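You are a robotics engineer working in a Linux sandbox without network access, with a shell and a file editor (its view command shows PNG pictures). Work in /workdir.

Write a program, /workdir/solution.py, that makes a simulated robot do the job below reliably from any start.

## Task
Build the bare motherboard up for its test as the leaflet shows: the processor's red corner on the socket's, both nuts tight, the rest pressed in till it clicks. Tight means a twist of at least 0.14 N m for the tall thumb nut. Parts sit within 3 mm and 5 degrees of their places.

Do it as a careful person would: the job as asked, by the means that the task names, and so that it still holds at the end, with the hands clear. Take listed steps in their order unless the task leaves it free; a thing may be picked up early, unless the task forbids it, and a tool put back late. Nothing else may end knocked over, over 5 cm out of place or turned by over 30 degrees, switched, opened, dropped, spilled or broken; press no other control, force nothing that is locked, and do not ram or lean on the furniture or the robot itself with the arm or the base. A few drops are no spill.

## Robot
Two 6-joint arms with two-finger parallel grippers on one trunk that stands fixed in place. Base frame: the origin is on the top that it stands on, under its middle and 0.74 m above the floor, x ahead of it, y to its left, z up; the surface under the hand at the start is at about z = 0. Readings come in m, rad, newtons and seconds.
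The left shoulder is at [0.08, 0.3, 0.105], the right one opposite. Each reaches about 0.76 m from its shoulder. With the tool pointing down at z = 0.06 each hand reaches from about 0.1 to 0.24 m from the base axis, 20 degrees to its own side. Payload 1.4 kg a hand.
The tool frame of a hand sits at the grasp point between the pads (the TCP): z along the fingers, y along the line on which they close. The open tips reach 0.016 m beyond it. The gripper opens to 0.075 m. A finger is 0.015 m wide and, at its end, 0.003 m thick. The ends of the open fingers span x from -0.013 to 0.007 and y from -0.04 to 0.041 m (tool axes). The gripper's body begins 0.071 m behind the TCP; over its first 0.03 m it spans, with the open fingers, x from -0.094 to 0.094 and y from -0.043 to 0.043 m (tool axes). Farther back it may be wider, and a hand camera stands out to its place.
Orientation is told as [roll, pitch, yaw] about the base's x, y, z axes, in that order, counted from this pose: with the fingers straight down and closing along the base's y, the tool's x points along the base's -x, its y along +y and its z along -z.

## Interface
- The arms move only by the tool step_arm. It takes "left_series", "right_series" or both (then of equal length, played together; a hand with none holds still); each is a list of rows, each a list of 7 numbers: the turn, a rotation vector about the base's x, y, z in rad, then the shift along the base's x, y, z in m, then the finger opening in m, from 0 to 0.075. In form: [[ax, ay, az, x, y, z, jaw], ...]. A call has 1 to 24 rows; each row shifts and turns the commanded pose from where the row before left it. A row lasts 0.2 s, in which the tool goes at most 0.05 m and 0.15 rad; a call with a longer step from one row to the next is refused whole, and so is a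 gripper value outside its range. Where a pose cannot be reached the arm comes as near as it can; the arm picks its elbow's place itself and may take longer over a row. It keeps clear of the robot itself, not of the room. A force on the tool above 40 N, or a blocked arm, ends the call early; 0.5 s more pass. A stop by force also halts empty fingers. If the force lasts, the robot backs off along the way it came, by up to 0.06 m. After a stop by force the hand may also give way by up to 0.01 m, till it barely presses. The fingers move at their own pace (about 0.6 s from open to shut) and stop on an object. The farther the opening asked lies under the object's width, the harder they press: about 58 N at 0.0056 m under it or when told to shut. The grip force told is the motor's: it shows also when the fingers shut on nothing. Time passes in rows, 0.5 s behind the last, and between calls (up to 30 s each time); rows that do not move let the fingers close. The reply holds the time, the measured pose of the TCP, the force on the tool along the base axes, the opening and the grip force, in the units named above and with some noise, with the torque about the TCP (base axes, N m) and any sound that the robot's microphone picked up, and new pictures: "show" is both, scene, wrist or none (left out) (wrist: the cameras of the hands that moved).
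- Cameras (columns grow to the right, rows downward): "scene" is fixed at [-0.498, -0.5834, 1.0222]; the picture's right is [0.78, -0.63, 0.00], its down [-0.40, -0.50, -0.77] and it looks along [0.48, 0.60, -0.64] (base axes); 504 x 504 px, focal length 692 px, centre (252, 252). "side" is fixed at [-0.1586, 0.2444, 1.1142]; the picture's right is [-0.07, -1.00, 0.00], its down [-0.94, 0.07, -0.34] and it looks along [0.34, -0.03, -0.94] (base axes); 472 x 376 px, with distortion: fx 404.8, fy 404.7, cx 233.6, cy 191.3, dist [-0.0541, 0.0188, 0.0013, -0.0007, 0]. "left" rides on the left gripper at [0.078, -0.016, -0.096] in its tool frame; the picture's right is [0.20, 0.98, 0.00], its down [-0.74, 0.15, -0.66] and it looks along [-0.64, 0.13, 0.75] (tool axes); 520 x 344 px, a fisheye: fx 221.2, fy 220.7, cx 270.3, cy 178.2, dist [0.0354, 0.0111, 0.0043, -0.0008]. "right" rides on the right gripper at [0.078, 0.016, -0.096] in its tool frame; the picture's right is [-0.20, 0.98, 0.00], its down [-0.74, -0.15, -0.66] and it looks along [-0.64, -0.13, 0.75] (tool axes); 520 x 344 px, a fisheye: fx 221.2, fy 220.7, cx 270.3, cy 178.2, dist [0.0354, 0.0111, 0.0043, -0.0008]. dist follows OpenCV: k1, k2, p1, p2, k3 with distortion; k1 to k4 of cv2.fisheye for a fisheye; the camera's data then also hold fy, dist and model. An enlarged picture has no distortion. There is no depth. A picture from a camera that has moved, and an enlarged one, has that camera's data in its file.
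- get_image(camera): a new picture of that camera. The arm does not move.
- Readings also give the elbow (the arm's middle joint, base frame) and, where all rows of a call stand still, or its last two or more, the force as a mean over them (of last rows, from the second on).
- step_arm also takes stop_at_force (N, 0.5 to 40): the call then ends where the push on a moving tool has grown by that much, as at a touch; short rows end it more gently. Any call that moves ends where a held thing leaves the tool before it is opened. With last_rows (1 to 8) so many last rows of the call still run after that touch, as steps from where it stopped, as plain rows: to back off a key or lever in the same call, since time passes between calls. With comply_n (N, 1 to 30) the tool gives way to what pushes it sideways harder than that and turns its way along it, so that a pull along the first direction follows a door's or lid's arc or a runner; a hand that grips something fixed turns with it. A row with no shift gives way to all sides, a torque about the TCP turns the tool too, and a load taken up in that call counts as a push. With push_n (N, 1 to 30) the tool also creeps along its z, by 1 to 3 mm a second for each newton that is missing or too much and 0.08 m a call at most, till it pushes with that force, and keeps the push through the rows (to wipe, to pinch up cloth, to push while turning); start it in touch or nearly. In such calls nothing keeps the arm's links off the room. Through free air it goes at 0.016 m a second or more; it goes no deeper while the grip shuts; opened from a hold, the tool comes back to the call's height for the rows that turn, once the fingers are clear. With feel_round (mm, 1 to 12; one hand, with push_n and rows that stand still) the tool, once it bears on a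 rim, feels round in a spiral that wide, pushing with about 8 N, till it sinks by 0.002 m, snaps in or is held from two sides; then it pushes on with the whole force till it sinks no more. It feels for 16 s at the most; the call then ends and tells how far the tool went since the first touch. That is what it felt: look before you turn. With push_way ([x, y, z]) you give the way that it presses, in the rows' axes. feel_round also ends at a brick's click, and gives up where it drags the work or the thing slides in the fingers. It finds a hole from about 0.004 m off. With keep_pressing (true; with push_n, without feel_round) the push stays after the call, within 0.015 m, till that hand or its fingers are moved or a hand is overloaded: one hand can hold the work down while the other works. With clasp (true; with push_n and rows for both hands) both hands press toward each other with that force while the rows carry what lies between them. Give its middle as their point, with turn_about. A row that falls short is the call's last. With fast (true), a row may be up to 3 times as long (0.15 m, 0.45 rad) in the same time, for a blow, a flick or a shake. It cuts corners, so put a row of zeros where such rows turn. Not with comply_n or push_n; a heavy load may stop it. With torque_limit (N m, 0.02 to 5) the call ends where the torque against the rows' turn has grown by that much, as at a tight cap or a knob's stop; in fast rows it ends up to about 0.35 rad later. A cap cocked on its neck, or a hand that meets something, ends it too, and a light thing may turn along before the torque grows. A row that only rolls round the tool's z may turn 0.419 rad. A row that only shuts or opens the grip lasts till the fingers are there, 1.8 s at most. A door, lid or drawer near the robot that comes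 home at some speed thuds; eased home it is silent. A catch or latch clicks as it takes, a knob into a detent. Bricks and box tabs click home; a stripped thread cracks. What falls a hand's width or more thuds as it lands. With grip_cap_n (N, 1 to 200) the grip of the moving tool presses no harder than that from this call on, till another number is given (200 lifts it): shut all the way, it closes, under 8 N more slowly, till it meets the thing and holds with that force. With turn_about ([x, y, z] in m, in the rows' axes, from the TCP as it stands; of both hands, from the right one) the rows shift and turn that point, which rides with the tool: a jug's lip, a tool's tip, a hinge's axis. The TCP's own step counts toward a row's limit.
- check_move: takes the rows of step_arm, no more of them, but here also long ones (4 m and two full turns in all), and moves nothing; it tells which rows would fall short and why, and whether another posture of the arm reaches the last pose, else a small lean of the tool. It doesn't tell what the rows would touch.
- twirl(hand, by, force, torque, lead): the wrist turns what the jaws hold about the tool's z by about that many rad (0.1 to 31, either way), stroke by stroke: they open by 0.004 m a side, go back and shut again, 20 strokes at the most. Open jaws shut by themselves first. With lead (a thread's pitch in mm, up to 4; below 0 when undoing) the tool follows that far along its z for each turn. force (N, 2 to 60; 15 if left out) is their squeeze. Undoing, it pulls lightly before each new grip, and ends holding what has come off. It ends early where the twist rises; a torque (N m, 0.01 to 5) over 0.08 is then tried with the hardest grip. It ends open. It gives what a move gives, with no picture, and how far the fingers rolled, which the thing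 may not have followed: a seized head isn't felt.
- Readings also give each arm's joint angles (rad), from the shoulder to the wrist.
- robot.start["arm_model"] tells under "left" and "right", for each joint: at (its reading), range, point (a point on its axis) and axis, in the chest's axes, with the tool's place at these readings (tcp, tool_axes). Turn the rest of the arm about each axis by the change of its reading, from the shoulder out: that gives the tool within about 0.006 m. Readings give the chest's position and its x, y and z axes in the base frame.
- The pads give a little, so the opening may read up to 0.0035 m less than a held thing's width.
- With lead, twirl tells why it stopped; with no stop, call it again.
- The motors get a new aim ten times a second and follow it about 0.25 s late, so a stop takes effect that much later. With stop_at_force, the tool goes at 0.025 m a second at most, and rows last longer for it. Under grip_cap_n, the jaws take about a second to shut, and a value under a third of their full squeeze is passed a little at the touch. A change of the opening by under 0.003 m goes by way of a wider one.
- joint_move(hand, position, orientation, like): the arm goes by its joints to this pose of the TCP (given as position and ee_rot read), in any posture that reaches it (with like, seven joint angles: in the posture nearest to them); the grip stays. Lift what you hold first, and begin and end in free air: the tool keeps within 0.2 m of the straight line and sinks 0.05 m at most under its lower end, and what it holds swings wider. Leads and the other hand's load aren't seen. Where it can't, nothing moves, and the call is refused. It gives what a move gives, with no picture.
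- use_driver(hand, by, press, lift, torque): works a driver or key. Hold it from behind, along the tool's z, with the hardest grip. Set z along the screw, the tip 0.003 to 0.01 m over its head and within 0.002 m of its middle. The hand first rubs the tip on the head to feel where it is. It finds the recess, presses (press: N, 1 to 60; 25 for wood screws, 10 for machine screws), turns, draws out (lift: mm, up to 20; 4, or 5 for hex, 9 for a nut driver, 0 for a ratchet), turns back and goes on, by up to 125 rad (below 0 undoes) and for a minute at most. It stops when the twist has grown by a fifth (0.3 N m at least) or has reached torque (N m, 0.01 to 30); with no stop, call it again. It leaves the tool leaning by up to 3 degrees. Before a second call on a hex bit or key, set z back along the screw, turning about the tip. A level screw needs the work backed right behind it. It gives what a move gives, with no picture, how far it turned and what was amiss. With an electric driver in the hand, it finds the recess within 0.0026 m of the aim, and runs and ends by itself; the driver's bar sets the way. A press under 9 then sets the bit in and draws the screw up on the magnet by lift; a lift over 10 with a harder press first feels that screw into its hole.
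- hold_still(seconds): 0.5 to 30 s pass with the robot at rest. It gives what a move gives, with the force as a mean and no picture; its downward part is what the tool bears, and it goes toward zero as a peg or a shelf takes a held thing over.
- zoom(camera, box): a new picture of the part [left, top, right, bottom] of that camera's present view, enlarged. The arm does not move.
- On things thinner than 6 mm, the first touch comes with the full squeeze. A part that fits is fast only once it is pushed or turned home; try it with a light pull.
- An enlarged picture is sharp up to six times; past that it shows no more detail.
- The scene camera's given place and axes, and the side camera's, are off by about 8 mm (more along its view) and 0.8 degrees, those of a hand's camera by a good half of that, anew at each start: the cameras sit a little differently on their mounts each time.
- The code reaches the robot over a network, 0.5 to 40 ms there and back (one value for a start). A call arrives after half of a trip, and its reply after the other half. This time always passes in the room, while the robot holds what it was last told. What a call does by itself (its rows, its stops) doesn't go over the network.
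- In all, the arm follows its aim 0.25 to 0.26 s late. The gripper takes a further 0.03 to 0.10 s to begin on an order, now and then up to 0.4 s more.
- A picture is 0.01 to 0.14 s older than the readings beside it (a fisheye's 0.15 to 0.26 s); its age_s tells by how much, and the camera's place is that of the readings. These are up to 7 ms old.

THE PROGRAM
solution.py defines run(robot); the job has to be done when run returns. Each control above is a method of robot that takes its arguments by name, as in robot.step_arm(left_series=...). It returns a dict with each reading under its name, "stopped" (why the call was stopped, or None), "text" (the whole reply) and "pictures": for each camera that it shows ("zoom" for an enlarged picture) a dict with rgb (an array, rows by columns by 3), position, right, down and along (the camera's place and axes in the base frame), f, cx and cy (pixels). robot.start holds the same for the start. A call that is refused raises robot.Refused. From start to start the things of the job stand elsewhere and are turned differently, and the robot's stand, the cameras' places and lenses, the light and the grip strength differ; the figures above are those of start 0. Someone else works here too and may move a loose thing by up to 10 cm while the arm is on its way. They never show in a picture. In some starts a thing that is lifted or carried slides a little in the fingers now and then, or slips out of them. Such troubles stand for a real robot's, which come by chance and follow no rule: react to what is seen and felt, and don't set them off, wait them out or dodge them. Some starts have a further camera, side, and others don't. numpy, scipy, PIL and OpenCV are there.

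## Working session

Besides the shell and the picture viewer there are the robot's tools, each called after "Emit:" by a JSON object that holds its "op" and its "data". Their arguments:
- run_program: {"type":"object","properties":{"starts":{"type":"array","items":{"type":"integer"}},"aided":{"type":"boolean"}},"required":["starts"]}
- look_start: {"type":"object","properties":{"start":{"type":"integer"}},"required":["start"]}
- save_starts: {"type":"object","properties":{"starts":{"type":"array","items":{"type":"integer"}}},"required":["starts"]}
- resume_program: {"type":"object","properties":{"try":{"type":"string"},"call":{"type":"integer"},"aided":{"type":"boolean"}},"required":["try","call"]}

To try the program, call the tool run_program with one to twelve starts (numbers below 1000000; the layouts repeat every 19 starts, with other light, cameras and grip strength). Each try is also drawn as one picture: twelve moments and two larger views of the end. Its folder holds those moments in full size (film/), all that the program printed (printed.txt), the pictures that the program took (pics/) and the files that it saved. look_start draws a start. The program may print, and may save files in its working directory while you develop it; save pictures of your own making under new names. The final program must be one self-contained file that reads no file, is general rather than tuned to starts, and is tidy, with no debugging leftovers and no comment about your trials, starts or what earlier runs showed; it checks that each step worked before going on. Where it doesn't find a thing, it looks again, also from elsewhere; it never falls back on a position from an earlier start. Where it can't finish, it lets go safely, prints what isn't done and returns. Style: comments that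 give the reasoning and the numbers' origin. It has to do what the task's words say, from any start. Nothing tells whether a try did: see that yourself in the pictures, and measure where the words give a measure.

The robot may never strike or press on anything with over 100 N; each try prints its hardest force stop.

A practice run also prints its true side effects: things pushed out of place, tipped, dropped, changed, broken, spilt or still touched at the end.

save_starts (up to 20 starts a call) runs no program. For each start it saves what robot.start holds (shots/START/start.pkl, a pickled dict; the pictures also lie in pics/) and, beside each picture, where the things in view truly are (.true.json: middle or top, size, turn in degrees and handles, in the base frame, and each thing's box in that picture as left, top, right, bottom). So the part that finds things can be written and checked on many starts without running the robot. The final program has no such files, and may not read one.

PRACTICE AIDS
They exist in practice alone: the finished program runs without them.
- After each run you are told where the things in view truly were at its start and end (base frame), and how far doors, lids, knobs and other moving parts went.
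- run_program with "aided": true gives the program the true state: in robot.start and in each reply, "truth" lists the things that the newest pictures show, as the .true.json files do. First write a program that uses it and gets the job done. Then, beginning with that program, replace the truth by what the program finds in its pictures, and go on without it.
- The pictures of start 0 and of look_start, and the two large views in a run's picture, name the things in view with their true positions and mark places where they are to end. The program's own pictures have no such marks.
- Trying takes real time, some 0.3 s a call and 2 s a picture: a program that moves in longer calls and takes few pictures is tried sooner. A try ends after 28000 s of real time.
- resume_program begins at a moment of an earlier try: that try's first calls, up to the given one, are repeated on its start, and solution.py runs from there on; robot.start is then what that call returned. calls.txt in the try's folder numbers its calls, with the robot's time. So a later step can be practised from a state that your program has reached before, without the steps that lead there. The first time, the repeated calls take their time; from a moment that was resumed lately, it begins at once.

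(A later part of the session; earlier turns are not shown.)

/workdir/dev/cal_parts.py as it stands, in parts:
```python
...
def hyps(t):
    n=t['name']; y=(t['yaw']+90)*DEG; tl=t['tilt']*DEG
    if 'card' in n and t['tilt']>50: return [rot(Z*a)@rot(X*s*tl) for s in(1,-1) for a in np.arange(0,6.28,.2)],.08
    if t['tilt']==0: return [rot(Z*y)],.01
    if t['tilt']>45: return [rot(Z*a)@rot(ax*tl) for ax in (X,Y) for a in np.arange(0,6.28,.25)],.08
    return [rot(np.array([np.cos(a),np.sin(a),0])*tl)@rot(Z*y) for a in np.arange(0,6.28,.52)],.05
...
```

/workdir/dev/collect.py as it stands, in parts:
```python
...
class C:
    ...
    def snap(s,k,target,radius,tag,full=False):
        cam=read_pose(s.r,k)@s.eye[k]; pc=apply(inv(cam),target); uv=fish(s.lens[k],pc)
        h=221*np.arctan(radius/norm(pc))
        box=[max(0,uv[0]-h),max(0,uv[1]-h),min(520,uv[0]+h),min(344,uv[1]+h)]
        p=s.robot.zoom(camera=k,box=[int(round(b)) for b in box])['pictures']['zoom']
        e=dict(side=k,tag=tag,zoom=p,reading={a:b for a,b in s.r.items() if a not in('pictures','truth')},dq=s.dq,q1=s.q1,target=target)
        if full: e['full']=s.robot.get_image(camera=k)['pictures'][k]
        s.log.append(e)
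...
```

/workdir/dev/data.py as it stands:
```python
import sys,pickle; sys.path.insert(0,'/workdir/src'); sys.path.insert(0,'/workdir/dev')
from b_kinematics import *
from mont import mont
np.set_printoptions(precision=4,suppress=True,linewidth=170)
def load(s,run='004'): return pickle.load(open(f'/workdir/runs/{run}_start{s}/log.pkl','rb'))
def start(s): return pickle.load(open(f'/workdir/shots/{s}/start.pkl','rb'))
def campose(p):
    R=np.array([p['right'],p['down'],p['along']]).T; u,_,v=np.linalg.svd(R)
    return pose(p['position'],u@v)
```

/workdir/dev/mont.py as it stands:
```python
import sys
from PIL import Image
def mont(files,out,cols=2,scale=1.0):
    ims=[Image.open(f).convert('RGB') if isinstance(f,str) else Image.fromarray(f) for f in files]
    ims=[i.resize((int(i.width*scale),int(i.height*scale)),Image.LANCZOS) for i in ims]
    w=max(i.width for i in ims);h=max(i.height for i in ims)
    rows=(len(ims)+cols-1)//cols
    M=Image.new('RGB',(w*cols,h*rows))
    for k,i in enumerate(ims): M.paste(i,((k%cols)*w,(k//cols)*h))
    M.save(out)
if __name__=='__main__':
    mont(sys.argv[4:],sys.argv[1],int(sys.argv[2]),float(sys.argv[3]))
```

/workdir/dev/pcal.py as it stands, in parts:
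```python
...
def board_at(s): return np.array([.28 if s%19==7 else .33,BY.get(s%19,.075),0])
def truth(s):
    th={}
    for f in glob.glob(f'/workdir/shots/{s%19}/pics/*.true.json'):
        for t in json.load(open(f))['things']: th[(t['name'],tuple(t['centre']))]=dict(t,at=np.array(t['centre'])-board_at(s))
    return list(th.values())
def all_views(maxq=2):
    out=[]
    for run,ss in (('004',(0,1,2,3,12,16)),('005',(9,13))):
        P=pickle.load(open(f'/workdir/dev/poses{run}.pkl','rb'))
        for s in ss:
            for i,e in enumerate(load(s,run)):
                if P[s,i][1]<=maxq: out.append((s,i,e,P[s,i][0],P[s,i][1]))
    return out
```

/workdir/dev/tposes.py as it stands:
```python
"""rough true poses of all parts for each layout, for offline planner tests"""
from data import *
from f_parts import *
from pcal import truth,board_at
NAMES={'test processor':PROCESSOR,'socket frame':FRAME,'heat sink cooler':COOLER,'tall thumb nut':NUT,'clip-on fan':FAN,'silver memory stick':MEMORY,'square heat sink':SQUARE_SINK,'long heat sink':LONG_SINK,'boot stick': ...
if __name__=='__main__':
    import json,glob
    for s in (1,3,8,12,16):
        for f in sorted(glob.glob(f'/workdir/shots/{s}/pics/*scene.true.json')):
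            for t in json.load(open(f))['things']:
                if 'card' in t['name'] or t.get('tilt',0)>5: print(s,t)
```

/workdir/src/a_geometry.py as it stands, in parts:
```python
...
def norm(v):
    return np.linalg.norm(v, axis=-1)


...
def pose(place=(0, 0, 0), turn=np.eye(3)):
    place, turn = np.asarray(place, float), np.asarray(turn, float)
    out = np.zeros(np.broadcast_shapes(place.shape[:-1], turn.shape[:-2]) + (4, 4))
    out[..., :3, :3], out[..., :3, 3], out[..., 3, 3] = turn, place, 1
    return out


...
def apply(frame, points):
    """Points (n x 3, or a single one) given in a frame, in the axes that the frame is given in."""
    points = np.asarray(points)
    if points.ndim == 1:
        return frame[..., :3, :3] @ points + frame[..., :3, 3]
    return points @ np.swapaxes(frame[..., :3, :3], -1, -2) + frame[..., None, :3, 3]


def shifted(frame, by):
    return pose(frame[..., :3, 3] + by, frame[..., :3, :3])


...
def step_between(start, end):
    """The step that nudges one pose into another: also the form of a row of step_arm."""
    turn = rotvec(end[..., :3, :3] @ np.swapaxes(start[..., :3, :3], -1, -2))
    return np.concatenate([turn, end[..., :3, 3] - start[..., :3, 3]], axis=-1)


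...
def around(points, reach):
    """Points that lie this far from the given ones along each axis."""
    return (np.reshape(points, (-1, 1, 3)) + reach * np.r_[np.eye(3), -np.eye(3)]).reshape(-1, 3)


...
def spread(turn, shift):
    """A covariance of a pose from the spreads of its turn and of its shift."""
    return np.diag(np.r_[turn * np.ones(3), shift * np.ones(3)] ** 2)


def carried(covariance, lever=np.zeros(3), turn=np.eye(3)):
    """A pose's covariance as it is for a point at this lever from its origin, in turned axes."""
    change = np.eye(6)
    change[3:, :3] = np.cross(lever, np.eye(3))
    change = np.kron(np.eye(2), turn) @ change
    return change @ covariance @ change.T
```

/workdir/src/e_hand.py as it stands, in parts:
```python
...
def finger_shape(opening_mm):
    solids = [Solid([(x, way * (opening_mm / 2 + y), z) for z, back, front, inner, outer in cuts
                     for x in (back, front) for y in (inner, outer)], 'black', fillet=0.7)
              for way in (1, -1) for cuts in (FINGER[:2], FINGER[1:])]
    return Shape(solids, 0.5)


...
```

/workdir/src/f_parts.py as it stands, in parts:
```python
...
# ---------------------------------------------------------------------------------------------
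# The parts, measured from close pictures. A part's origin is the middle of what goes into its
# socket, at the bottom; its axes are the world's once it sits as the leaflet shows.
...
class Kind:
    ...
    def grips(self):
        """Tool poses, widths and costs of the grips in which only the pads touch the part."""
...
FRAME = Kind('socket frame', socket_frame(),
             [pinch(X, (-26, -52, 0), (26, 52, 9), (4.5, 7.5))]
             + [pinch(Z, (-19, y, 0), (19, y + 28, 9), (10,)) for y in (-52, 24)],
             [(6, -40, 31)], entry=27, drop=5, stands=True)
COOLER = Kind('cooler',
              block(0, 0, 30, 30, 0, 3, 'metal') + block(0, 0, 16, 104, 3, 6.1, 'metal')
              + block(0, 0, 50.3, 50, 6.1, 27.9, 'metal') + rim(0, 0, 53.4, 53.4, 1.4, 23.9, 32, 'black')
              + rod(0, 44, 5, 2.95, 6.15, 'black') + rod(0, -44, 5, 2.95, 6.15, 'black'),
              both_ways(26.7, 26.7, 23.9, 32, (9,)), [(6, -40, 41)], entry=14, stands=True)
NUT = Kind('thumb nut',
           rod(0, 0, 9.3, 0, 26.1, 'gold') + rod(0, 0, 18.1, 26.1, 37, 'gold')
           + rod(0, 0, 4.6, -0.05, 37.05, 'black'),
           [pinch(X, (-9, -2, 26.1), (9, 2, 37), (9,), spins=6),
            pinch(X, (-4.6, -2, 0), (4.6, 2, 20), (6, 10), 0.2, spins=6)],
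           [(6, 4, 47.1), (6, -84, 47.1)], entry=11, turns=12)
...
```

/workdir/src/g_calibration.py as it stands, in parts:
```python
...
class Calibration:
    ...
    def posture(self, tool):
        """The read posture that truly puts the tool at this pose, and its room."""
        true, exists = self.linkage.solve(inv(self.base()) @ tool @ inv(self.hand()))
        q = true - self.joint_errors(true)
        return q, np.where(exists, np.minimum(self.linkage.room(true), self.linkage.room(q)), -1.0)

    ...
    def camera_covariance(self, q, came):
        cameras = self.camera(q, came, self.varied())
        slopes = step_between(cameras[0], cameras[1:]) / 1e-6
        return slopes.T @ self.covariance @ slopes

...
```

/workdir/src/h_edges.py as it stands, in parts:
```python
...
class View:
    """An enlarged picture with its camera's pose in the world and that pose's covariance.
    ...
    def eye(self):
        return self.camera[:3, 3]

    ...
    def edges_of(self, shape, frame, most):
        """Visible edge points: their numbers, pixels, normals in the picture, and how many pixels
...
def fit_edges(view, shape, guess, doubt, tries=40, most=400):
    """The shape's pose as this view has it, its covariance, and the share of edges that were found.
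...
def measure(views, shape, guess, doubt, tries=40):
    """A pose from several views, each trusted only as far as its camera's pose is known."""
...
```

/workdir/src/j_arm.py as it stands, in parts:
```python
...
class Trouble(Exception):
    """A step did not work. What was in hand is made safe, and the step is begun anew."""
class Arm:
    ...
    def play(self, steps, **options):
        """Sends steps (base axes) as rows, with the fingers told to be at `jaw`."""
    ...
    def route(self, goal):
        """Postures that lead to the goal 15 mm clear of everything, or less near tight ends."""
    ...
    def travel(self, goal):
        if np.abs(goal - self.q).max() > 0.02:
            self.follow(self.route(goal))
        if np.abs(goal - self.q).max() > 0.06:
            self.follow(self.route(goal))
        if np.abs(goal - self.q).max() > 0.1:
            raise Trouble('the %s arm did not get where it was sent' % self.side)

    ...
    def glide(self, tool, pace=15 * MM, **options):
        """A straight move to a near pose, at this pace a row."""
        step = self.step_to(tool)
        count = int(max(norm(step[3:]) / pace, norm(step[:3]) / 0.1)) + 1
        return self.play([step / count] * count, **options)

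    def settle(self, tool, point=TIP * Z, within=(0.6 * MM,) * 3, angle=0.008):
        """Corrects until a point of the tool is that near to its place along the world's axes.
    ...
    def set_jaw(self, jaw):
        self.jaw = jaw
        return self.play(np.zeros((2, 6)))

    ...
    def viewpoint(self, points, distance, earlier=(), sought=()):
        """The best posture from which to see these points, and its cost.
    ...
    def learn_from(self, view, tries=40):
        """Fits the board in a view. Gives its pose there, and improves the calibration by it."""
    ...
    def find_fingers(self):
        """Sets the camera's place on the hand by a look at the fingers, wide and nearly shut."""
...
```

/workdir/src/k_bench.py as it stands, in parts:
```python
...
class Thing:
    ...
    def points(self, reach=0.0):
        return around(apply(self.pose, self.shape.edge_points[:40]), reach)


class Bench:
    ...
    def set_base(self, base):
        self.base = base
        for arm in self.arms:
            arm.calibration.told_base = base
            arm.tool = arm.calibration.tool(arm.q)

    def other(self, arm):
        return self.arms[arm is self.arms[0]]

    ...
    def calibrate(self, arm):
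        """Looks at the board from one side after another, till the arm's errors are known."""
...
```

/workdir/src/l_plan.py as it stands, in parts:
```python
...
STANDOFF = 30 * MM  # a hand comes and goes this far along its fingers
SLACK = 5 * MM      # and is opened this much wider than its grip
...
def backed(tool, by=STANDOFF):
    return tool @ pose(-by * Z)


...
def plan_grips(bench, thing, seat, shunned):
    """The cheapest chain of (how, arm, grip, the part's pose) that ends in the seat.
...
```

```bash
cd /workdir/src && cat > m_handle.py <<'E'
from l_plan import *


# ---------------------------------------------------------------------------------------------
# Handling
# ---------------------------------------------------------------------------------------------

def in_tool_axes(tool, turn, shift, origin):
    """A pose covariance from spreads about and along the tool's axes, at its pads."""
    doubt = carried(spread(np.array(turn), np.array(shift) * MM), turn=tool[:3, :3])
    return carried(doubt, origin[:3, 3] - apply(tool, 0.7 * TIP * Z))


def check_hold(arm):
    """Measures how the load sits in the fingers, where it may have slid."""
    thing = arm.load
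    if arm.opening < arm.width - max(1 * MM, 0.2 * arm.width):
        arm.load = None
        raise Trouble('it has slipped out of the fingers')
    view = arm.view(thing.points(10 * MM), thing)
    fits = [fit_edges(view, thing.shape, thing.pose, in_tool_axes(arm.tool, turn, shift, thing.pose), tries)
            for turn, shift, tries in (((0.02, 0.03, 0.02), (1, 0.6, 0.8), 30), ((0.05, 0.15, 0.05), (4, 0.7, 4), 200))]
    frame, doubt, quality = fits[int(fits[1][2] > fits[0][2] + 0.06)]
    arm.bench.log('hold', thing.name, [round(f[2], 2) for f in fits], step_between(arm.hold, inv(arm.tool) @ frame) / MM, view=view, thing=(thing.shape, frame))
    if quality < 0.3:
        raise Trouble('it does not sit in the fingers as it should')
    thing.pose, arm.hold = frame, inv(arm.tool) @ frame


def take(arm, thing, grip):
    """Comes to the thing, looks at it once more from there, and shuts the fingers on it."""
    tool, width = thing.kind.grips[0][grip], thing.kind.grips[1][grip]
    arm.jaw = width + SLACK
    arm.travel(arm.posture(backed(thing.pose @ tool)))
    view = arm.view(thing.points(10 * MM), thing)
    doubt = thing.doubt + carried(view.doubt, thing.pose[:3, 3] - view.eye)
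    seen, _, quality = fit_edges(view, thing.shape, thing.pose, doubt)
    arm.bench.log('take', thing.name, round(quality, 2), step_between(thing.pose, seen) / MM, view=view, thing=(thing.shape, seen))
    if quality < 0.35:
        raise Trouble('it is no longer where it was seen')
    target = seen @ tool
    for by, within in ((14 * MM, 1.2 * MM), (0, 0.7 * MM)):
        arm.settle(backed(target, by), within=(within,) * 3, angle=0.015)
    arm.set_jaw(0)
    arm.bench.log('shut', arm.opening / MM, width / MM)
    if abs(arm.opening + 1 * MM - width) > 3 * MM or arm.opening < 0.2 * MM:
        raise Trouble('the fingers did not shut on it')
    arm.load, arm.hold, arm.width = thing, inv(tool), arm.opening


def let_go(arm):
    arm.set_jaw(arm.width + SLACK + 1 * MM)
    arm.load = None
    arm.glide(backed(arm.tool))


def pick(arm, thing, grip):
    take(arm, thing, grip)
    reply = arm.glide(shifted(arm.tool, STANDOFF * Z), 6 * MM)
    if reply['stopped']:
        raise Trouble(reply['stopped'])
    check_hold(arm)


def hand_over(giver, taker, thing, grip, frame):
    giver.travel(giver.posture(frame @ inv(giver.hold)))
    check_hold(giver)
    camera = giver.tool @ giver.calibration.eye
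    thing.doubt = (carried(giver.calibration.camera_covariance(giver.q, giver.came), thing.pose[:3, 3] - camera[:3, 3])
                   + spread(0.01, 1 * MM))
    take(taker, thing, grip)
    let_go(giver)
    check_hold(taker)


def hover(arm, goal):
    """Brings the load to just over its seat. Gives the seat's pose as this arm has it there."""
    thing, entry = arm.load, arm.load.kind.entry
    arm.travel(arm.posture(shifted(goal, (entry + 15 * MM) * Z) @ inv(arm.hold)))
    board = arm.learn_from(arm.view(around(goal[:3, 3], 0.09)))
    arm.bench.log('board', None if board is None else step_between(goal, board @ goal) / MM)
    thing.pose = arm.tool @ arm.hold
    goal = goal if board is None else board @ goal
    check_hold(arm)
    for above, within in ((7 * MM, (1 * MM, 1 * MM, 3 * MM)), (2.5 * MM, (0.5 * MM, 0.5 * MM, 1.2 * MM))):
        arm.settle(shifted(goal, (entry + above) * Z) @ inv(arm.hold), arm.hold[:3, 3], within)
    return goal
E
cd ../dev && cat > rec.py <<'E'
"""dev harness: logging robot wrapper + checkpoints"""
import sys,os,pickle,time,glob,traceback; sys.path.insert(0,'/workdir/src'); sys.path.insert(0,'/workdir/dev')
import numpy as np, cv2
np.set_printoptions(precision=1,suppress=True,linewidth=170)
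SKIP=('time_s','left_','right_','chest ','left joints allow','right joints allow','truth')
class Rec:
    def __init__(s,robot): s._r=robot; s.start=robot.start; s.Refused=robot.Refused; s.n=0; s.f=open('log.txt','w',buffering=1); s.t=0; s.last=robot.start; s.nv=0; s.t0=time.time(); os.makedirs('v',exist_ok=True); s.all=open('replies.pkl','wb')
    def __getattr__(s,name):
        fn=getattr(s._r,name)
        def call(**kw):
            try: r=fn(**kw)
            except s.Refused as e: s.log('REFUSED',name,e); raise
            s.n+=1
            if 'time_s' in r: s.t=r['time_s']; s.last=r
            if 'truth' in r and r['truth']: s.truth=r['truth']
            pickle.dump((name,kw,{k:v for k,v in r.items() if k!='pictures'}),s.all); s.all.flush()
            extra=[l for l in (r.get('text') or '').split('\n') if l and not l.startswith(SKIP)] if name not in('zoom','get_image') else []
            if extra or r.get('stopped'): s.log('  >',name,{k:v for k,v in kw.items() if 'series' not in k},' | '.join(extra))
            return r
        return call
    def log(s,*a,view=None,thing=None):
        if view is not None:
            s.nv+=1; a=a+('v%d'%s.nv,)
            im=((view.rgb/255)**.7*255).astype(np.uint8)
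            if thing is not None:
                for u in view.edges_of(thing[0],thing[1],400)[1]:
                    u=np.round(u).astype(int); im[u[1]:u[1]+2,u[0]:u[0]+2]=(255,0,255)
            cv2.imwrite('v/%d.jpg'%s.nv,im[...,::-1],[1,90]); dump((view,thing),'v/%d.pkl'%s.nv)
        print('#%d t%.0f c%.0f'%(s.n,s.t,time.process_time()),*[round(float(x),2) if isinstance(x,(float,np.floating)) else ([round(float(y),2) for y in x] if isinstance(x,list) and x and isinstance(x[0],float) else x) for x in a],file=s.f)
def _named():
    m=sys.modules.get('f_parts'); d={}
    for k,v in vars(m).items():
        if type(v).__name__ in('Shape','Kind') and k.isupper():
            d[k]=v
            if type(v).__name__=='Kind': d[k+'.shape']=v.shape
    return d
class P(pickle.Pickler):
    def persistent_id(s,o):
        if isinstance(o,Rec): return 'robot'
        if getattr(o,'__func__',None) is Rec.log: return 'log'
        if type(o).__name__=='View': return ('view',dict(rgb=o.rgb,f=o.f,cx=o.centre[0]+.5,cy=o.centre[1]+.5),o.camera,o.doubt,o.blockers)
        if id(o) in s.ids: return s.ids[id(o)]
        if type(o).__name__=='Shape' and len(o.solids)==4 and abs(o.corners[:,2].max()-.016)<1e-9: return ('fingers',round((o.solids[0].corners[0,1]*1e3+.16)*4)/2)
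def dump(o,path):
    with open(path,'wb') as f: p=P(f); p.ids={id(v):k for k,v in _named().items()}; p.dump(o)
class U(pickle.Unpickler):
    def persistent_load(s,k):
        if k=='robot': return s.robot
        if k=='log': return s.robot.log if s.robot else (lambda *a,**k:print(*a))
        if k[0]=='view': import h_edges; return h_edges.View(*k[1:])
        if k[0]=='fingers': return sys.modules['f_parts'].finger_shape(k[1])
        return _named()[k]
def undump(path,robot=None):
    import f_parts
    with open(path,'rb') as f: u=U(f); u.robot=robot; return u.load()
E
cat > exp1.py <<'E'
import os; os.environ['OMP_NUM_THREADS']='1'
from rec import *
from m_handle import *
from tposes import NAMES
from cal_parts import hyps
from pcal import truth,board_at
np.set_printoptions(precision=1,suppress=True,linewidth=170)
def begin(robot,st):
    b=Bench(robot); b.log=robot.log; b.set_base(pose(-board_at(st))); L,R=b.arms
    b.call('step_arm',right_series=[[0,0,0,0,0,.02,.075]]*2+[[0,-.1,0,0,0,.04,.075]]*2,left_series=[[0,0,0,0,0,.008,.075]]*4)
    for a in (R,L):
        a.travel(np.r_[a.q[0]*.5,Arm.RESTING[1:]]); e=a.calibration.eye; ok=a.find_fingers(); b.log('fingers',a.side,ok,step_between(e,a.calibration.eye)/MM)
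    b.survey=[]
    for a in (L,R):
        b.calibrate(a); c=a.calibration
        b.log('cal',len(c.sights),np.abs([step_between(c.camera(q,k)@inv(C),np.eye(4)) for q,k,C,_ in c.sights]).mean(0)/MM)
        tiles=[(x,y) for k,y in enumerate((-290,-110,70,230,390)) for x in (-150,90)[::1-2*(k%2)]]
        for x,y in (tiles if a is L else tiles[::-1]):
            t=np.array([x,y,12])*MM
            if (apply(inv(b.base),t)[1]>-.03)!=(a is L): continue
            pts=t+np.array([(u,v,0) for u in np.linspace(-.12,.12,5) for v in np.linspace(-.1,.1,5)]); eyes=[]
            for k in range(2):
                q,cost=a.viewpoint(pts,.27,eyes)
                if q is None: b.log('no view',x,y); continue
                a.travel(q); v=a.view(pts); eyes.append(v.eye); b.log('survey',x,y,cost,view=v)
        a.travel(Arm.RESTING)
    return b
def inspect(b,th,t):
    at=t['at']; pts=around(at,th.shape.radius*.8+.008); V=[]
    a=min(b.arms,key=lambda a:norm(apply(b.base,a.linkage.foot)-at))
    b.other(a).travel(Arm.RESTING)
    for k in range(2):
        q,c=a.viewpoint(pts,.16,[v.eye for v in V],[th]); a.travel(q); V.append(a.view(pts,th))
    Rs,sd=hyps(t); c=[]
    for R in Rs:
        F,D,q=measure(V,th.shape,pose(at-R@th.shape.middle,R),carried(spread(sd,.001),-R@th.shape.middle),40); c.append((q.mean(),F,D))
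    q,th.pose,th.doubt=max(c,key=lambda x:x[0])
    for v in V: b.log('inspect',th.name,q,(apply(th.pose,th.shape.middle)-at)/MM,view=v,thing=(th.shape,th.pose))
def where(b,a,goal,tag):
    r=b.robot.last
    b.log(tag,step_between(goal,a.tool@a.hold)/MM,'F',r[a.side+'_force'],'op',a.opening/MM)
def do(b,th,t,seat):
    inspect(b,th,t)
    chain=plan_grips(b,th,seat,np.zeros((2,len(th.kind.grips[0]))))
    b.log('plan',b.plan_cost,[(h,a.side,int(g)) for h,a,g,f in chain])
    for how,a,g,F in chain:
        if how!='hand': 
            if not b.other(a).load: b.other(a).travel(Arm.RESTING)
        if how=='pick': pick(a,th,g)
        if how=='hand': hand_over(b.other(a),a,th,g,F)
        if how=='rest':
            h=[x for x in b.arms if x.load][0]; h.travel(h.posture(shifted(F,.02*Z)@inv(h.hold))); h.settle(shifted(F,.003*Z)@inv(h.hold),within=(2*MM,2*MM,MM)); h.glide(shifted(h.tool,-.004*Z),2*MM); let_go(h); th.pose=F; th.doubt=spread(.02,.002)
            if h is not a: h.travel(Arm.RESTING)
            pick(a,th,g)
        if how=='seat':
            goal=hover(a,F); where(b,a,goal,'hover'); dump((b,th,goal),'ck_%d_hover.pkl'%b.robot.n)
            a.play(np.zeros((2,6)),push_n=8,push_way=[0,0,-1],feel_round=3); where(b,a,goal,'feel')
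            if th.kind is NUT:
                r=b.call('twirl',hand=a.side,by=25,force=20,torque=.2,lead=.7); where(b,a,goal,'twirl'); a.load=None; a.jaw=a.opening; a.glide(backed(a.tool))
            else:
                if th.kind not in (FRAME,COOLER):
                  for f in (15,22,30):
                    r=a.play(np.zeros((6,6)),push_n=f,push_way=[0,0,-1]); where(b,a,goal,'push%d'%f)
                    if 'click' in r['text']: break
                a.play(np.zeros((2,6))); where(b,a,goal,'after')
                a.set_jaw(a.width+SLACK); where(b,a,goal,'open'); a.load=None; a.glide(backed(a.tool))
            th.pose=F; v=a.view(th.points(.012),th); G,_,q=fit_edges(v,th.shape,goal,spread(.03,.002),100)
            b.log('seated?',q,step_between(goal,G)/MM,[((np.array(x['centre'])-board_at(b.st)-th.shape.middle)/MM,x['yaw'],x['tilt']) for x in b.robot.truth if x['name']==t['name']],view=v,thing=(th.shape,G))
def run(robot):
    st=int(os.getcwd().split('start')[-1].split('_')[0]); robot=Rec(robot)
    b=begin(robot,st); b.st=st; T=[t for t in truth(st) if t['name'] in NAMES]; todo=[]
    for th in b.things:
        t=next((t for t in T if NAMES[t['name']] is th.kind),None)
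        if t is None: continue
        T=[x for x in T if x is not t]; R=hyps(t)[0][0]; th.pose=pose(t['at']-R@th.shape.middle,R); todo.append((th,t,th.kind.seats[sum(x[0].kind is th.kind for x in todo)]))
    b.todo=todo
    while b.todo:
        dump(b,'ck_%d.pkl'%robot.n); th,t,seat=b.todo.pop(0)
        try: do(b,th,t,seat)
        except Trouble as e:
            b.log('TROUBLE',e)
            for a in b.arms:
                if a.load: return
                a.set_jaw(a.opening+.006); a.glide(backed(a.tool,.02))
E
cd .. && cat > solution.py <<'E'
import sys; sys.path.insert(0,'/workdir/dev')
from exp1 import run
E
cd dev && OMP_NUM_THREADS=1 python3 - <<'E'
from exp1 import *
from data import start
class R: pass
for st in (14,9):
    r=R(); r.start=start(st); b=Bench(r); b.set_base(pose(-board_at(st)))
    t0=time.time(); print(len(b.arms[0].route(Arm.RESTING)),time.time()-t0)
    for a in b.arms: a.q=Arm.RESTING; a.tool=a.calibration.tool(a.q)
    print(b.arms[0].linkage.tool(Arm.RESTING)[:3,2:]*1e3)
    t0=time.time(); print(b.arms[0].viewpoint(BOARD.edge_points[:60],.23),time.time()-t0)
    T=[t for t in truth(st) if t['name'] in NAMES]
    for th in b.things:
        t=next((t for t in T if NAMES[t['name']] is th.kind),None); T=[x for x in T if x is not t]; R_=hyps(t)[0][0]; th.pose=pose(t['at']-R_@th.shape.middle,R_)
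    for th in b.things:
        t0=time.time()
        try: c=plan_grips(b,th,th.kind.seats[0],np.zeros((2,len(th.kind.grips[0])))); print(th.name,round(b.plan_cost,2),[(h,a.side,int(g)) for h,a,g,f in c],round(time.time()-t0,2))
        except Trouble as e: print(th.name,e)
        th.pose=pose(th.kind.seats[-1])
E
```

```text
1 0.008398056030273438
[[ 675.5  313.6]
 [   0.   300. ]
 [-737.4  261.4]]
(array([-0. , -0.2,  1.8,  1.2,  0.3, -0.4]), np.float64(2.0645576389117646)) 0.024221181869506836
long heat sink 1.33 [('pick', 'left', 199), ('seat', 'left', 199)] 0.13
square heat sink 1.2 [('pick', 'left', 120), ('seat', 'left', 120)] 0.07
processor 2.52 [('pick', 'left', 10), ('seat', 'left', 10)] 0.1
socket frame 1.81 [('pick', 'left', 172), ('seat', 'left', 172)] 0.12
cooler 1.59 [('pick', 'left', 86), ('seat', 'left', 86)] 0.08
thumb nut 1.65 [('pick', 'left', 151), ('seat', 'left', 151)] 0.45
thumb nut 1.64 [('pick', 'left', 151), ('seat', 'left', 151)] 0.41
fan 1.55 [('pick', 'left', 296), ('seat', 'left', 296)] 0.26
memory stick 1.4 [('pick', 'right', 191), ('seat', 'right', 191)] 0.07
memory stick 1.34 [('pick', 'right', 191), ('seat', 'right', 191)] 0.05
boot stick 1.14 [('pick', 'left', 228), ('seat', 'left', 228)] 0.08
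start button 1.08 [('pick', 'left', 74), ('seat', 'left', 74)] 0.07
buzzer 1.51 [('pick', 'left', 279), ('seat', 'left', 279)] 0.18
graphics card 9.67 [('pick', 'left', 107), ('hand', 'right', 48), ('hand', 'left', 30), ('seat', 'left', 30)] 1.16
network card 8.88 [('pick', 'left', 255), ('hand', 'right', 122), ('hand', 'left', 50), ('seat', 'left', 50)] 0.74
1 0.00453495979309082
[[ 675.5  313.6]
 [   0.   300. ]
 [-737.4  261.3]]
(array([-0. , -0.3,  1.7,  1.3, -0. , -0.3]), np.float64(1.864202099019836)) 0.024412870407104492
long heat sink 1.14 [('pick', 'left', 186), ('seat', 'left', 186)] 0.09
square heat sink 1.23 [('pick', 'left', 120), ('seat', 'left', 120)] 0.06
processor 2.48 [('pick', 'left', 2), ('seat', 'left', 2)] 0.06
socket frame 1.52 [('pick', 'left', 184), ('seat', 'left', 184)] 0.09
cooler 1.3 [('pick', 'left', 148), ('seat', 'left', 148)] 0.06
thumb nut 1.63 [('pick', 'left', 152), ('seat', 'left', 152)] 0.36
thumb nut 1.63 [('pick', 'left', 146), ('seat', 'left', 146)] 0.37
fan 1.39 [('pick', 'left', 185), ('seat', 'left', 185)] 0.2
memory stick 1.78 [('pick', 'left', 154), ('seat', 'left', 154)] 0.05
memory stick 1.31 [('pick', 'left', 166), ('seat', 'left', 166)] 0.05
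boot stick 1.2 [('pick', 'left', 228), ('seat', 'left', 228)] 0.06
start button 1.7 [('pick', 'left', 131), ('seat', 'left', 131)] 0.04
buzzer 1.75 [('pick', 'left', 311), ('seat', 'left', 311)] 0.17
graphics card 8.89 [('pick', 'left', 107), ('hand', 'right', 48), ('hand', 'left', 24), ('seat', 'left', 24)] 0.56
network card 9.26 [('pick', 'left', 253), ('hand', 'right', 122), ('hand', 'left', 50), ('seat', 'left', 50)] 0.08
```

Emit:
{"op": "run_program", "data": {"starts": [11,9], "aided": true}}

```text
start 11: the program ran to its end; ended at 311 s after 227 calls; force stops 0; side effects: none; picture: runs/007_start11/film.png
truly, at the start (base frame, m): test processor middle [0.215, -0.203, 0.027], turned -90.0 degrees; socket frame middle [0.283, -0.293, 0.023], turned -90.0 degrees; heat sink cooler middle [0.36, -0.293, 0.028], turned -90.0 degrees; tall thumb nut middle [0.487, -0.039, 0.031], turned 47.0 degrees; tall thumb nut middle [0.393, -0.171, 0.031], turned -40.0 degrees; clip-on fan middle [0.157, -0.153, 0.015], turned 121.0 degrees; silver memory stick middle [0.469, -0.27, 0.031], turned -90.0 degrees; silver memory stick middle [0.427, -0.27, 0.031], turned -90.0 degrees; graphics card middle [0.342, 0.353, 0.012], turned -103.0 degrees; network card middle [0.203, 0.352, 0.005], turned -169.0 degrees; square heat sink middle [0.523, 0.226, 0.009], turned 38.0 degrees; long heat sink middle [0.161, 0.228, 0.011], turned -77.0 degrees; boot stick middle [0.445, 0.147, 0.035], turned -90.0 degrees; buzzer middle [0.349, -0.167, 0.024], turned -2.0 degrees; start button plug middle [0.433, 0.347, 0.013], turned 144.0 degrees; blue staff t-shirt middle [0.327, -0.515, 0.044], its own corners (two of the hem, then the upper outer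 ends) [[0.233, -0.523, 0.003], [0.337, -0.497, 0.002], [0.246, -0.644, 0.012], [0.258, -0.456, 0.001]], the middle of its top edge [0.437, -0.547, 0.005], 12% lying open
truly, at the end (base frame, m): test processor middle [0.337, -0.065, 0.038], turned -90.0 degrees; socket frame middle [0.294, -0.277, 0.026], turned -75.0 degrees; heat sink cooler middle [0.36, -0.293, 0.028], turned -90.0 degrees; tall thumb nut middle [0.487, -0.039, 0.031], turned 47.0 degrees; tall thumb nut middle [0.387, -0.191, 0.019], turned -21.0 degrees; clip-on fan middle [0.156, -0.153, 0.015], turned 120.0 degrees; silver memory stick middle [0.469, -0.27, 0.031], turned -90.0 degrees; silver memory stick middle [0.427, -0.27, 0.031], turned -90.0 degrees; graphics card middle [0.343, 0.353, 0.012], turned -103.0 degrees; network card middle [0.203, 0.352, 0.005], turned -169.0 degrees; square heat sink middle [0.523, 0.226, 0.009], turned 38.0 degrees; long heat sink middle [0.385, -0.065, 0.045], turned -89.0 degrees; boot stick middle [0.445, 0.147, 0.035], turned -90.0 degrees; buzzer middle [0.349, -0.167, 0.024], turned -2.0 degrees; start button plug middle [0.433, 0.347, 0.013], turned 144.0 degrees; test stand motherboard middle [0.33, -0.025, 0.034], turned -90.0 degrees

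start 9: the program crashed; ended at 181 s after 139 calls; force stops 0; side effects: none; picture: runs/007_start9/film.png
truly, at the start (base frame, m): test processor middle [0.215, 0.097, 0.027], turned -90.0 degrees; socket frame middle [0.283, 0.007, 0.023], turned -90.0 degrees; heat sink cooler middle [0.36, 0.007, 0.028], turned -90.0 degrees; tall thumb nut middle [0.18, 0.177, 0.031], turned 50.0 degrees; tall thumb nut middle [0.188, 0.028, 0.031], turned -28.0 degrees; clip-on fan middle [0.191, -0.044, 0.02], turned -175.0 degrees; silver memory stick middle [0.469, 0.03, 0.031], turned -90.0 degrees; silver memory stick middle [0.427, 0.03, 0.031], turned -90.0 degrees; graphics card middle [0.17, 0.553, 0.014], turned 0.0 degrees; network card middle [0.147, 0.44, 0.005], turned -98.0 degrees; square heat sink middle [0.196, 0.308, 0.021], turned -168.0 degrees; long heat sink middle [0.308, 0.639, 0.017], turned 94.0 degrees; boot stick middle [0.445, 0.447, 0.035], turned -90.0 degrees; buzzer middle [0.141, 0.33, 0.012], turned -18.0 degrees; start button plug middle [0.492, 0.47, 0.025], turned 90.0 degrees; test stand motherboard middle [0.33, 0.275, 0.034], turned -90.0 degrees
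truly, at the end (base frame, m): test processor middle [0.215, 0.097, 0.027], turned -90.0 degrees; socket frame middle [0.283, 0.007, 0.023], turned -90.0 degrees; heat sink cooler middle [0.36, 0.007, 0.028], turned -90.0 degrees; tall thumb nut middle [0.18, 0.177, 0.031], turned 50.0 degrees; tall thumb nut middle [0.188, 0.028, 0.031], turned -28.0 degrees; clip-on fan middle [0.191, -0.044, 0.02], turned -175.0 degrees; silver memory stick middle [0.469, 0.03, 0.031], turned -90.0 degrees; silver memory stick middle [0.427, 0.03, 0.031], turned -90.0 degrees; graphics card middle [0.17, 0.553, 0.014], turned 0.0 degrees; network card middle [0.147, 0.44, 0.005], turned -98.0 degrees; square heat sink middle [0.196, 0.308, 0.021], turned -168.0 degrees; long heat sink middle [0.308, 0.639, 0.017], turned 94.0 degrees; boot stick middle [0.445, 0.447, 0.035], turned -90.0 degrees; buzzer middle [0.141, 0.33, 0.012], turned -18.0 degrees; start button plug middle [0.492, 0.47, 0.025], turned 90.0 degrees; test stand motherboard middle [0.33, 0.275, 0.034], turned -90.0 degrees
Traceback (most recent call last):
  File "/workdir/dev/exp1.py", line 71, in run
    b=begin(robot,st); b.st=st; T=[t for t in truth(st) if t['name'] in NAMES]; todo=[]
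  File "/workdir/dev/exp1.py", line 15, in begin
    b.calibrate(a); c=a.calibration
    ~~~~~~~~~~~^^^
  File "/workdir/src/k_bench.py", line 81, in calibrate
    raise Trouble('the %s hand does not see the board well' % arm.side)
j_arm.Trouble: the right hand does not see the board well
```

```bash
cd /workdir; cut -c1-400 runs/007_start11/log.txt | grep -v survey; cut -c1-300 runs/007_start9/log.txt | grep -v survey; grep -c survey runs/007_start*/log.txt
```

```text
#1 t1 c0   > step_arm {} right hand out of reach, approached as far as the arm can: row 2 (row 2: joint 4 at its end (1 is at the shoulder); short by 0.019 m and 0.0 rad)
#8 t7 c1 fingers right True [-2.3  1.9 -1.8  0.5 -4.7 -4.7]
#15 t14 c1 fingers left True [-0.4  2.5 -9.8  2.9  1.4  0.9]
#41 t52 c2 cal 8 [0.6 0.6 0.7 0.1 0.1 0.1]
#102 t132 c3 cal 8 [0.8 2.  0.8 0.2 0.2 0.2]
#120 t153 c3 no view -150 -290
#120 t153 c3 no view -150 -290
#127 t165 c4 inspect long heat sink 0.95 [-0.9  0.4  0.5] v19
#127 t165 c4 inspect long heat sink 0.95 [-0.9  0.4  0.5] v20
#127 t165 c4 plan 2.25 [('pick', 'right', 209), ('seat', 'right', 209)]
#131 t173 c4 take long heat sink 0.85 [  0.  -15.4  -2.    0.8  -1.4   2.1] v21
#143 t183 c4 shut 12.9 14.0
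#146 t186 c4 hold long heat sink [0.73, 0.72] [ 4.6 63.7 -6.2  1.7  0.1 -0.6] v22
#149 t190 c4 board [ 0.5  0.6  0.3 -0.1 -0.  -0.1]
#150 t190 c4 hold long heat sink [0.7, 0.75] [-0.7  7.7  7.3  0.1 -0.   0.4] v23
#154 t193 c4 hover [-1.1  1.4  1.8  0.3 -0.3  5.6] F [-1.3, -0.2, 0.1] op 12.6
#155 t211 c4   > step_arm {'push_n': 8, 'push_way': [0, 0, -1], 'feel_round': 3} the right tool went since the first touch: [-0.0001, -0.0005, 0.0009]
#155 t211 c4 feel [120.4  -6.8  10.2   1.3   1.2   3.4] F [-3.4, 0.1, 10.5] op 12.6
#156 t212 c4 push15 [120.4  -9.   14.8   1.3   1.2   3.2] F [-1.9, 0.1, 15.7] op 12.6
#157 t214 c4 push22 [130.5 -15.7  14.4   1.    1.8   2.7] F [-2.9, -0.4, 19.1] op 12.6
#158 t216 c4 push30 [164.9  -2.9  11.4   0.5   5.9  -2.5] F [-5.4, -3.2, 24.6] op 12.6
#159 t217 c4 after [166.9  -2.9  11.4   0.5   6.1  -2.5] F [-4.7, -3.5, 23.8] op 12.6
#160 t218 c4 open [161.9   4.7   5.9   1.    3.6  -9.5] F [-3.7, -4.9, 22.0] op 18.2
#163 t220 c4 seated? 0.96 [-111.8   41.7    1.1    1.4    1.1   -3.8] [(array([ 56., -34.,  35.]), -90.0, 5)] v24
#163 t220 c5 TROUBLE the right arm finds no free way
#175 t235 c5 inspect processor 0.9 [-0.  -0.3 -1.6] v25
#175 t235 c5 inspect processor 0.9 [-0.  -0.3 -1.6] v26
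#175 t235 c6 plan 4.4 [('pick', 'right', 3), ('seat', 'right', 3)]
#178 t240 c6 take processor 0.85 [-0.8 -2.8 -1.5  1.   0.3  0.7] v27
#183 t245 c6 shut 28.8 29.7
#186 t247 c6 hold processor [0.75, 0.75] [10.1  1.9 10.7  1.1  0.  -1.5] v28
#189 t251 c6 board [-0.   0.5  1.3  0.3 -0.  -0.1]
#190 t251 c6 hold processor [0.77, 0.77] [ 3.6 -1.6  1.4 -1.3 -0.3  1.6] v29
#194 t254 c6 hover [-3.5  3.2  4.2 -0.5  0.2  5.5] F [1.0, 1.6, 0.2] op 28.8
#195 t272 c6   > step_arm {'push_n': 8, 'push_way': [0, 0, -1], 'feel_round': 3} the right tool went since the first touch: [-0.0001, -0.0001, -0.0001]
#195 t272 c6 feel [  2.9 -24.1  10.2  -0.1   1.6  -2.2] F [-1.6, -0.9, 8.8] op 28.8
#196 t274 c6 push15 [  2.9 -24.    8.5  -0.1   1.4  -2.5] F [2.1, 2.3, 14.5] op 28.8
#197 t275 c6 push22 [ 10.2 -30.6   7.5  -0.1   1.7  -2.7] F [1.2, 2.8, 19.9] op 28.8
#198 t277 c6 push30 [  5.7 -39.6   5.6   0.3   0.1  -4.1] F [0.2, 1.4, 26.9] op 28.8
#199 t278 c6 after [  5.7 -39.6   5.6   0.2   0.2  -4.1] F [1.2, 1.9, 24.8] op 28.8
#200 t279 c6 open [  6.1 -49.4   4.    2.5   0.8  -4.6] F [-0.6, 1.4, 24.9] op 33.8
#203 t281 c6 seated? 0.89 [  8.  -10.7   3.6   0.3   1.   -2.3] [(array([  6., -40.,  35.]), -89.0, 0)] v30
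#210 t291 c7 inspect socket frame 0.94 [-0.6 -0.4  0.1] v31
#210 t291 c7 inspect socket frame 0.94 [-0.6 -0.4  0.1] v32
#210 t291 c7 plan 1.67 [('pick', 'right', 184), ('seat', 'right', 184)]
#214 t298 c7 take socket frame 0.95 [ 0.6 -0.1 -0.9  0.5  0.1 -0. ] v33
#221 t304 c7 shut 51.3 52.0
#224 t307 c7 hold socket frame [0.91, 0.91] [-0.3 -1.8 -3.1  0.8  0.  -0.8] v34
#225 t309 c7   > step_arm {} stopped in row 8 (right hand): the held thing left the tool; the commanded pose is now the measured one
#225 t309 c7 TROUBLE stopped in row 8 (right hand): the held thing left the tool; the commanded pose is now the measured one
#1 t1 c0   > step_arm {} right hand out of reach, approached as far as the arm can: row 2 (row 2: joint 4 at its end (1 is at the shoulder); short by 0.012 m and 0.0 rad)
#9 t8 c1 fingers right True [ -1.5   1.7  -3.8   6.1   2.5 -10.2]
#16 t14 c1 fingers left True [ 4.4  3.4  2.6  3.   3.1 -0. ]
#40 t50 c2 cal 8 [1.2 0.7 1.2 0.2 0.2 0.1]
#64 t78 c2 no view -150 70
#64 t78 c2 no view -150 70
runs/007_start11/log.txt:18
runs/007_start9/log.txt:18
```

```bash
cd /workdir && cat > dev/mv.py <<'E'
import sys; sys.path.insert(0,'/workdir/dev')
from mont import mont
# usage: mv.py cols scale run:n,n,n run:n-m
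cols,scale=int(sys.argv[1]),float(sys.argv[2]); F=[]
import glob
for a in sys.argv[3:]:
    r,ns=a.split(':'); x,y=r.split('_'); d=glob.glob('/workdir/runs/%03d_*start%s'%(int(x),y))+glob.glob('/workdir/runs/%03d_*start%s_*'%(int(x),y))
    for n in ns.split(','):
        k=[int(i) for i in n.split('-')]; F+=['%s/v/%d.jpg'%(d[0],i) for i in range(k[0],k[-1]+1)]
mont(F,'/tmp/m.png',cols,scale)
E
python3 dev/mv.py 5 .6 7_11:19-24,27,28,30,34,1,2,9,10,17
```

```text
(no output)
```

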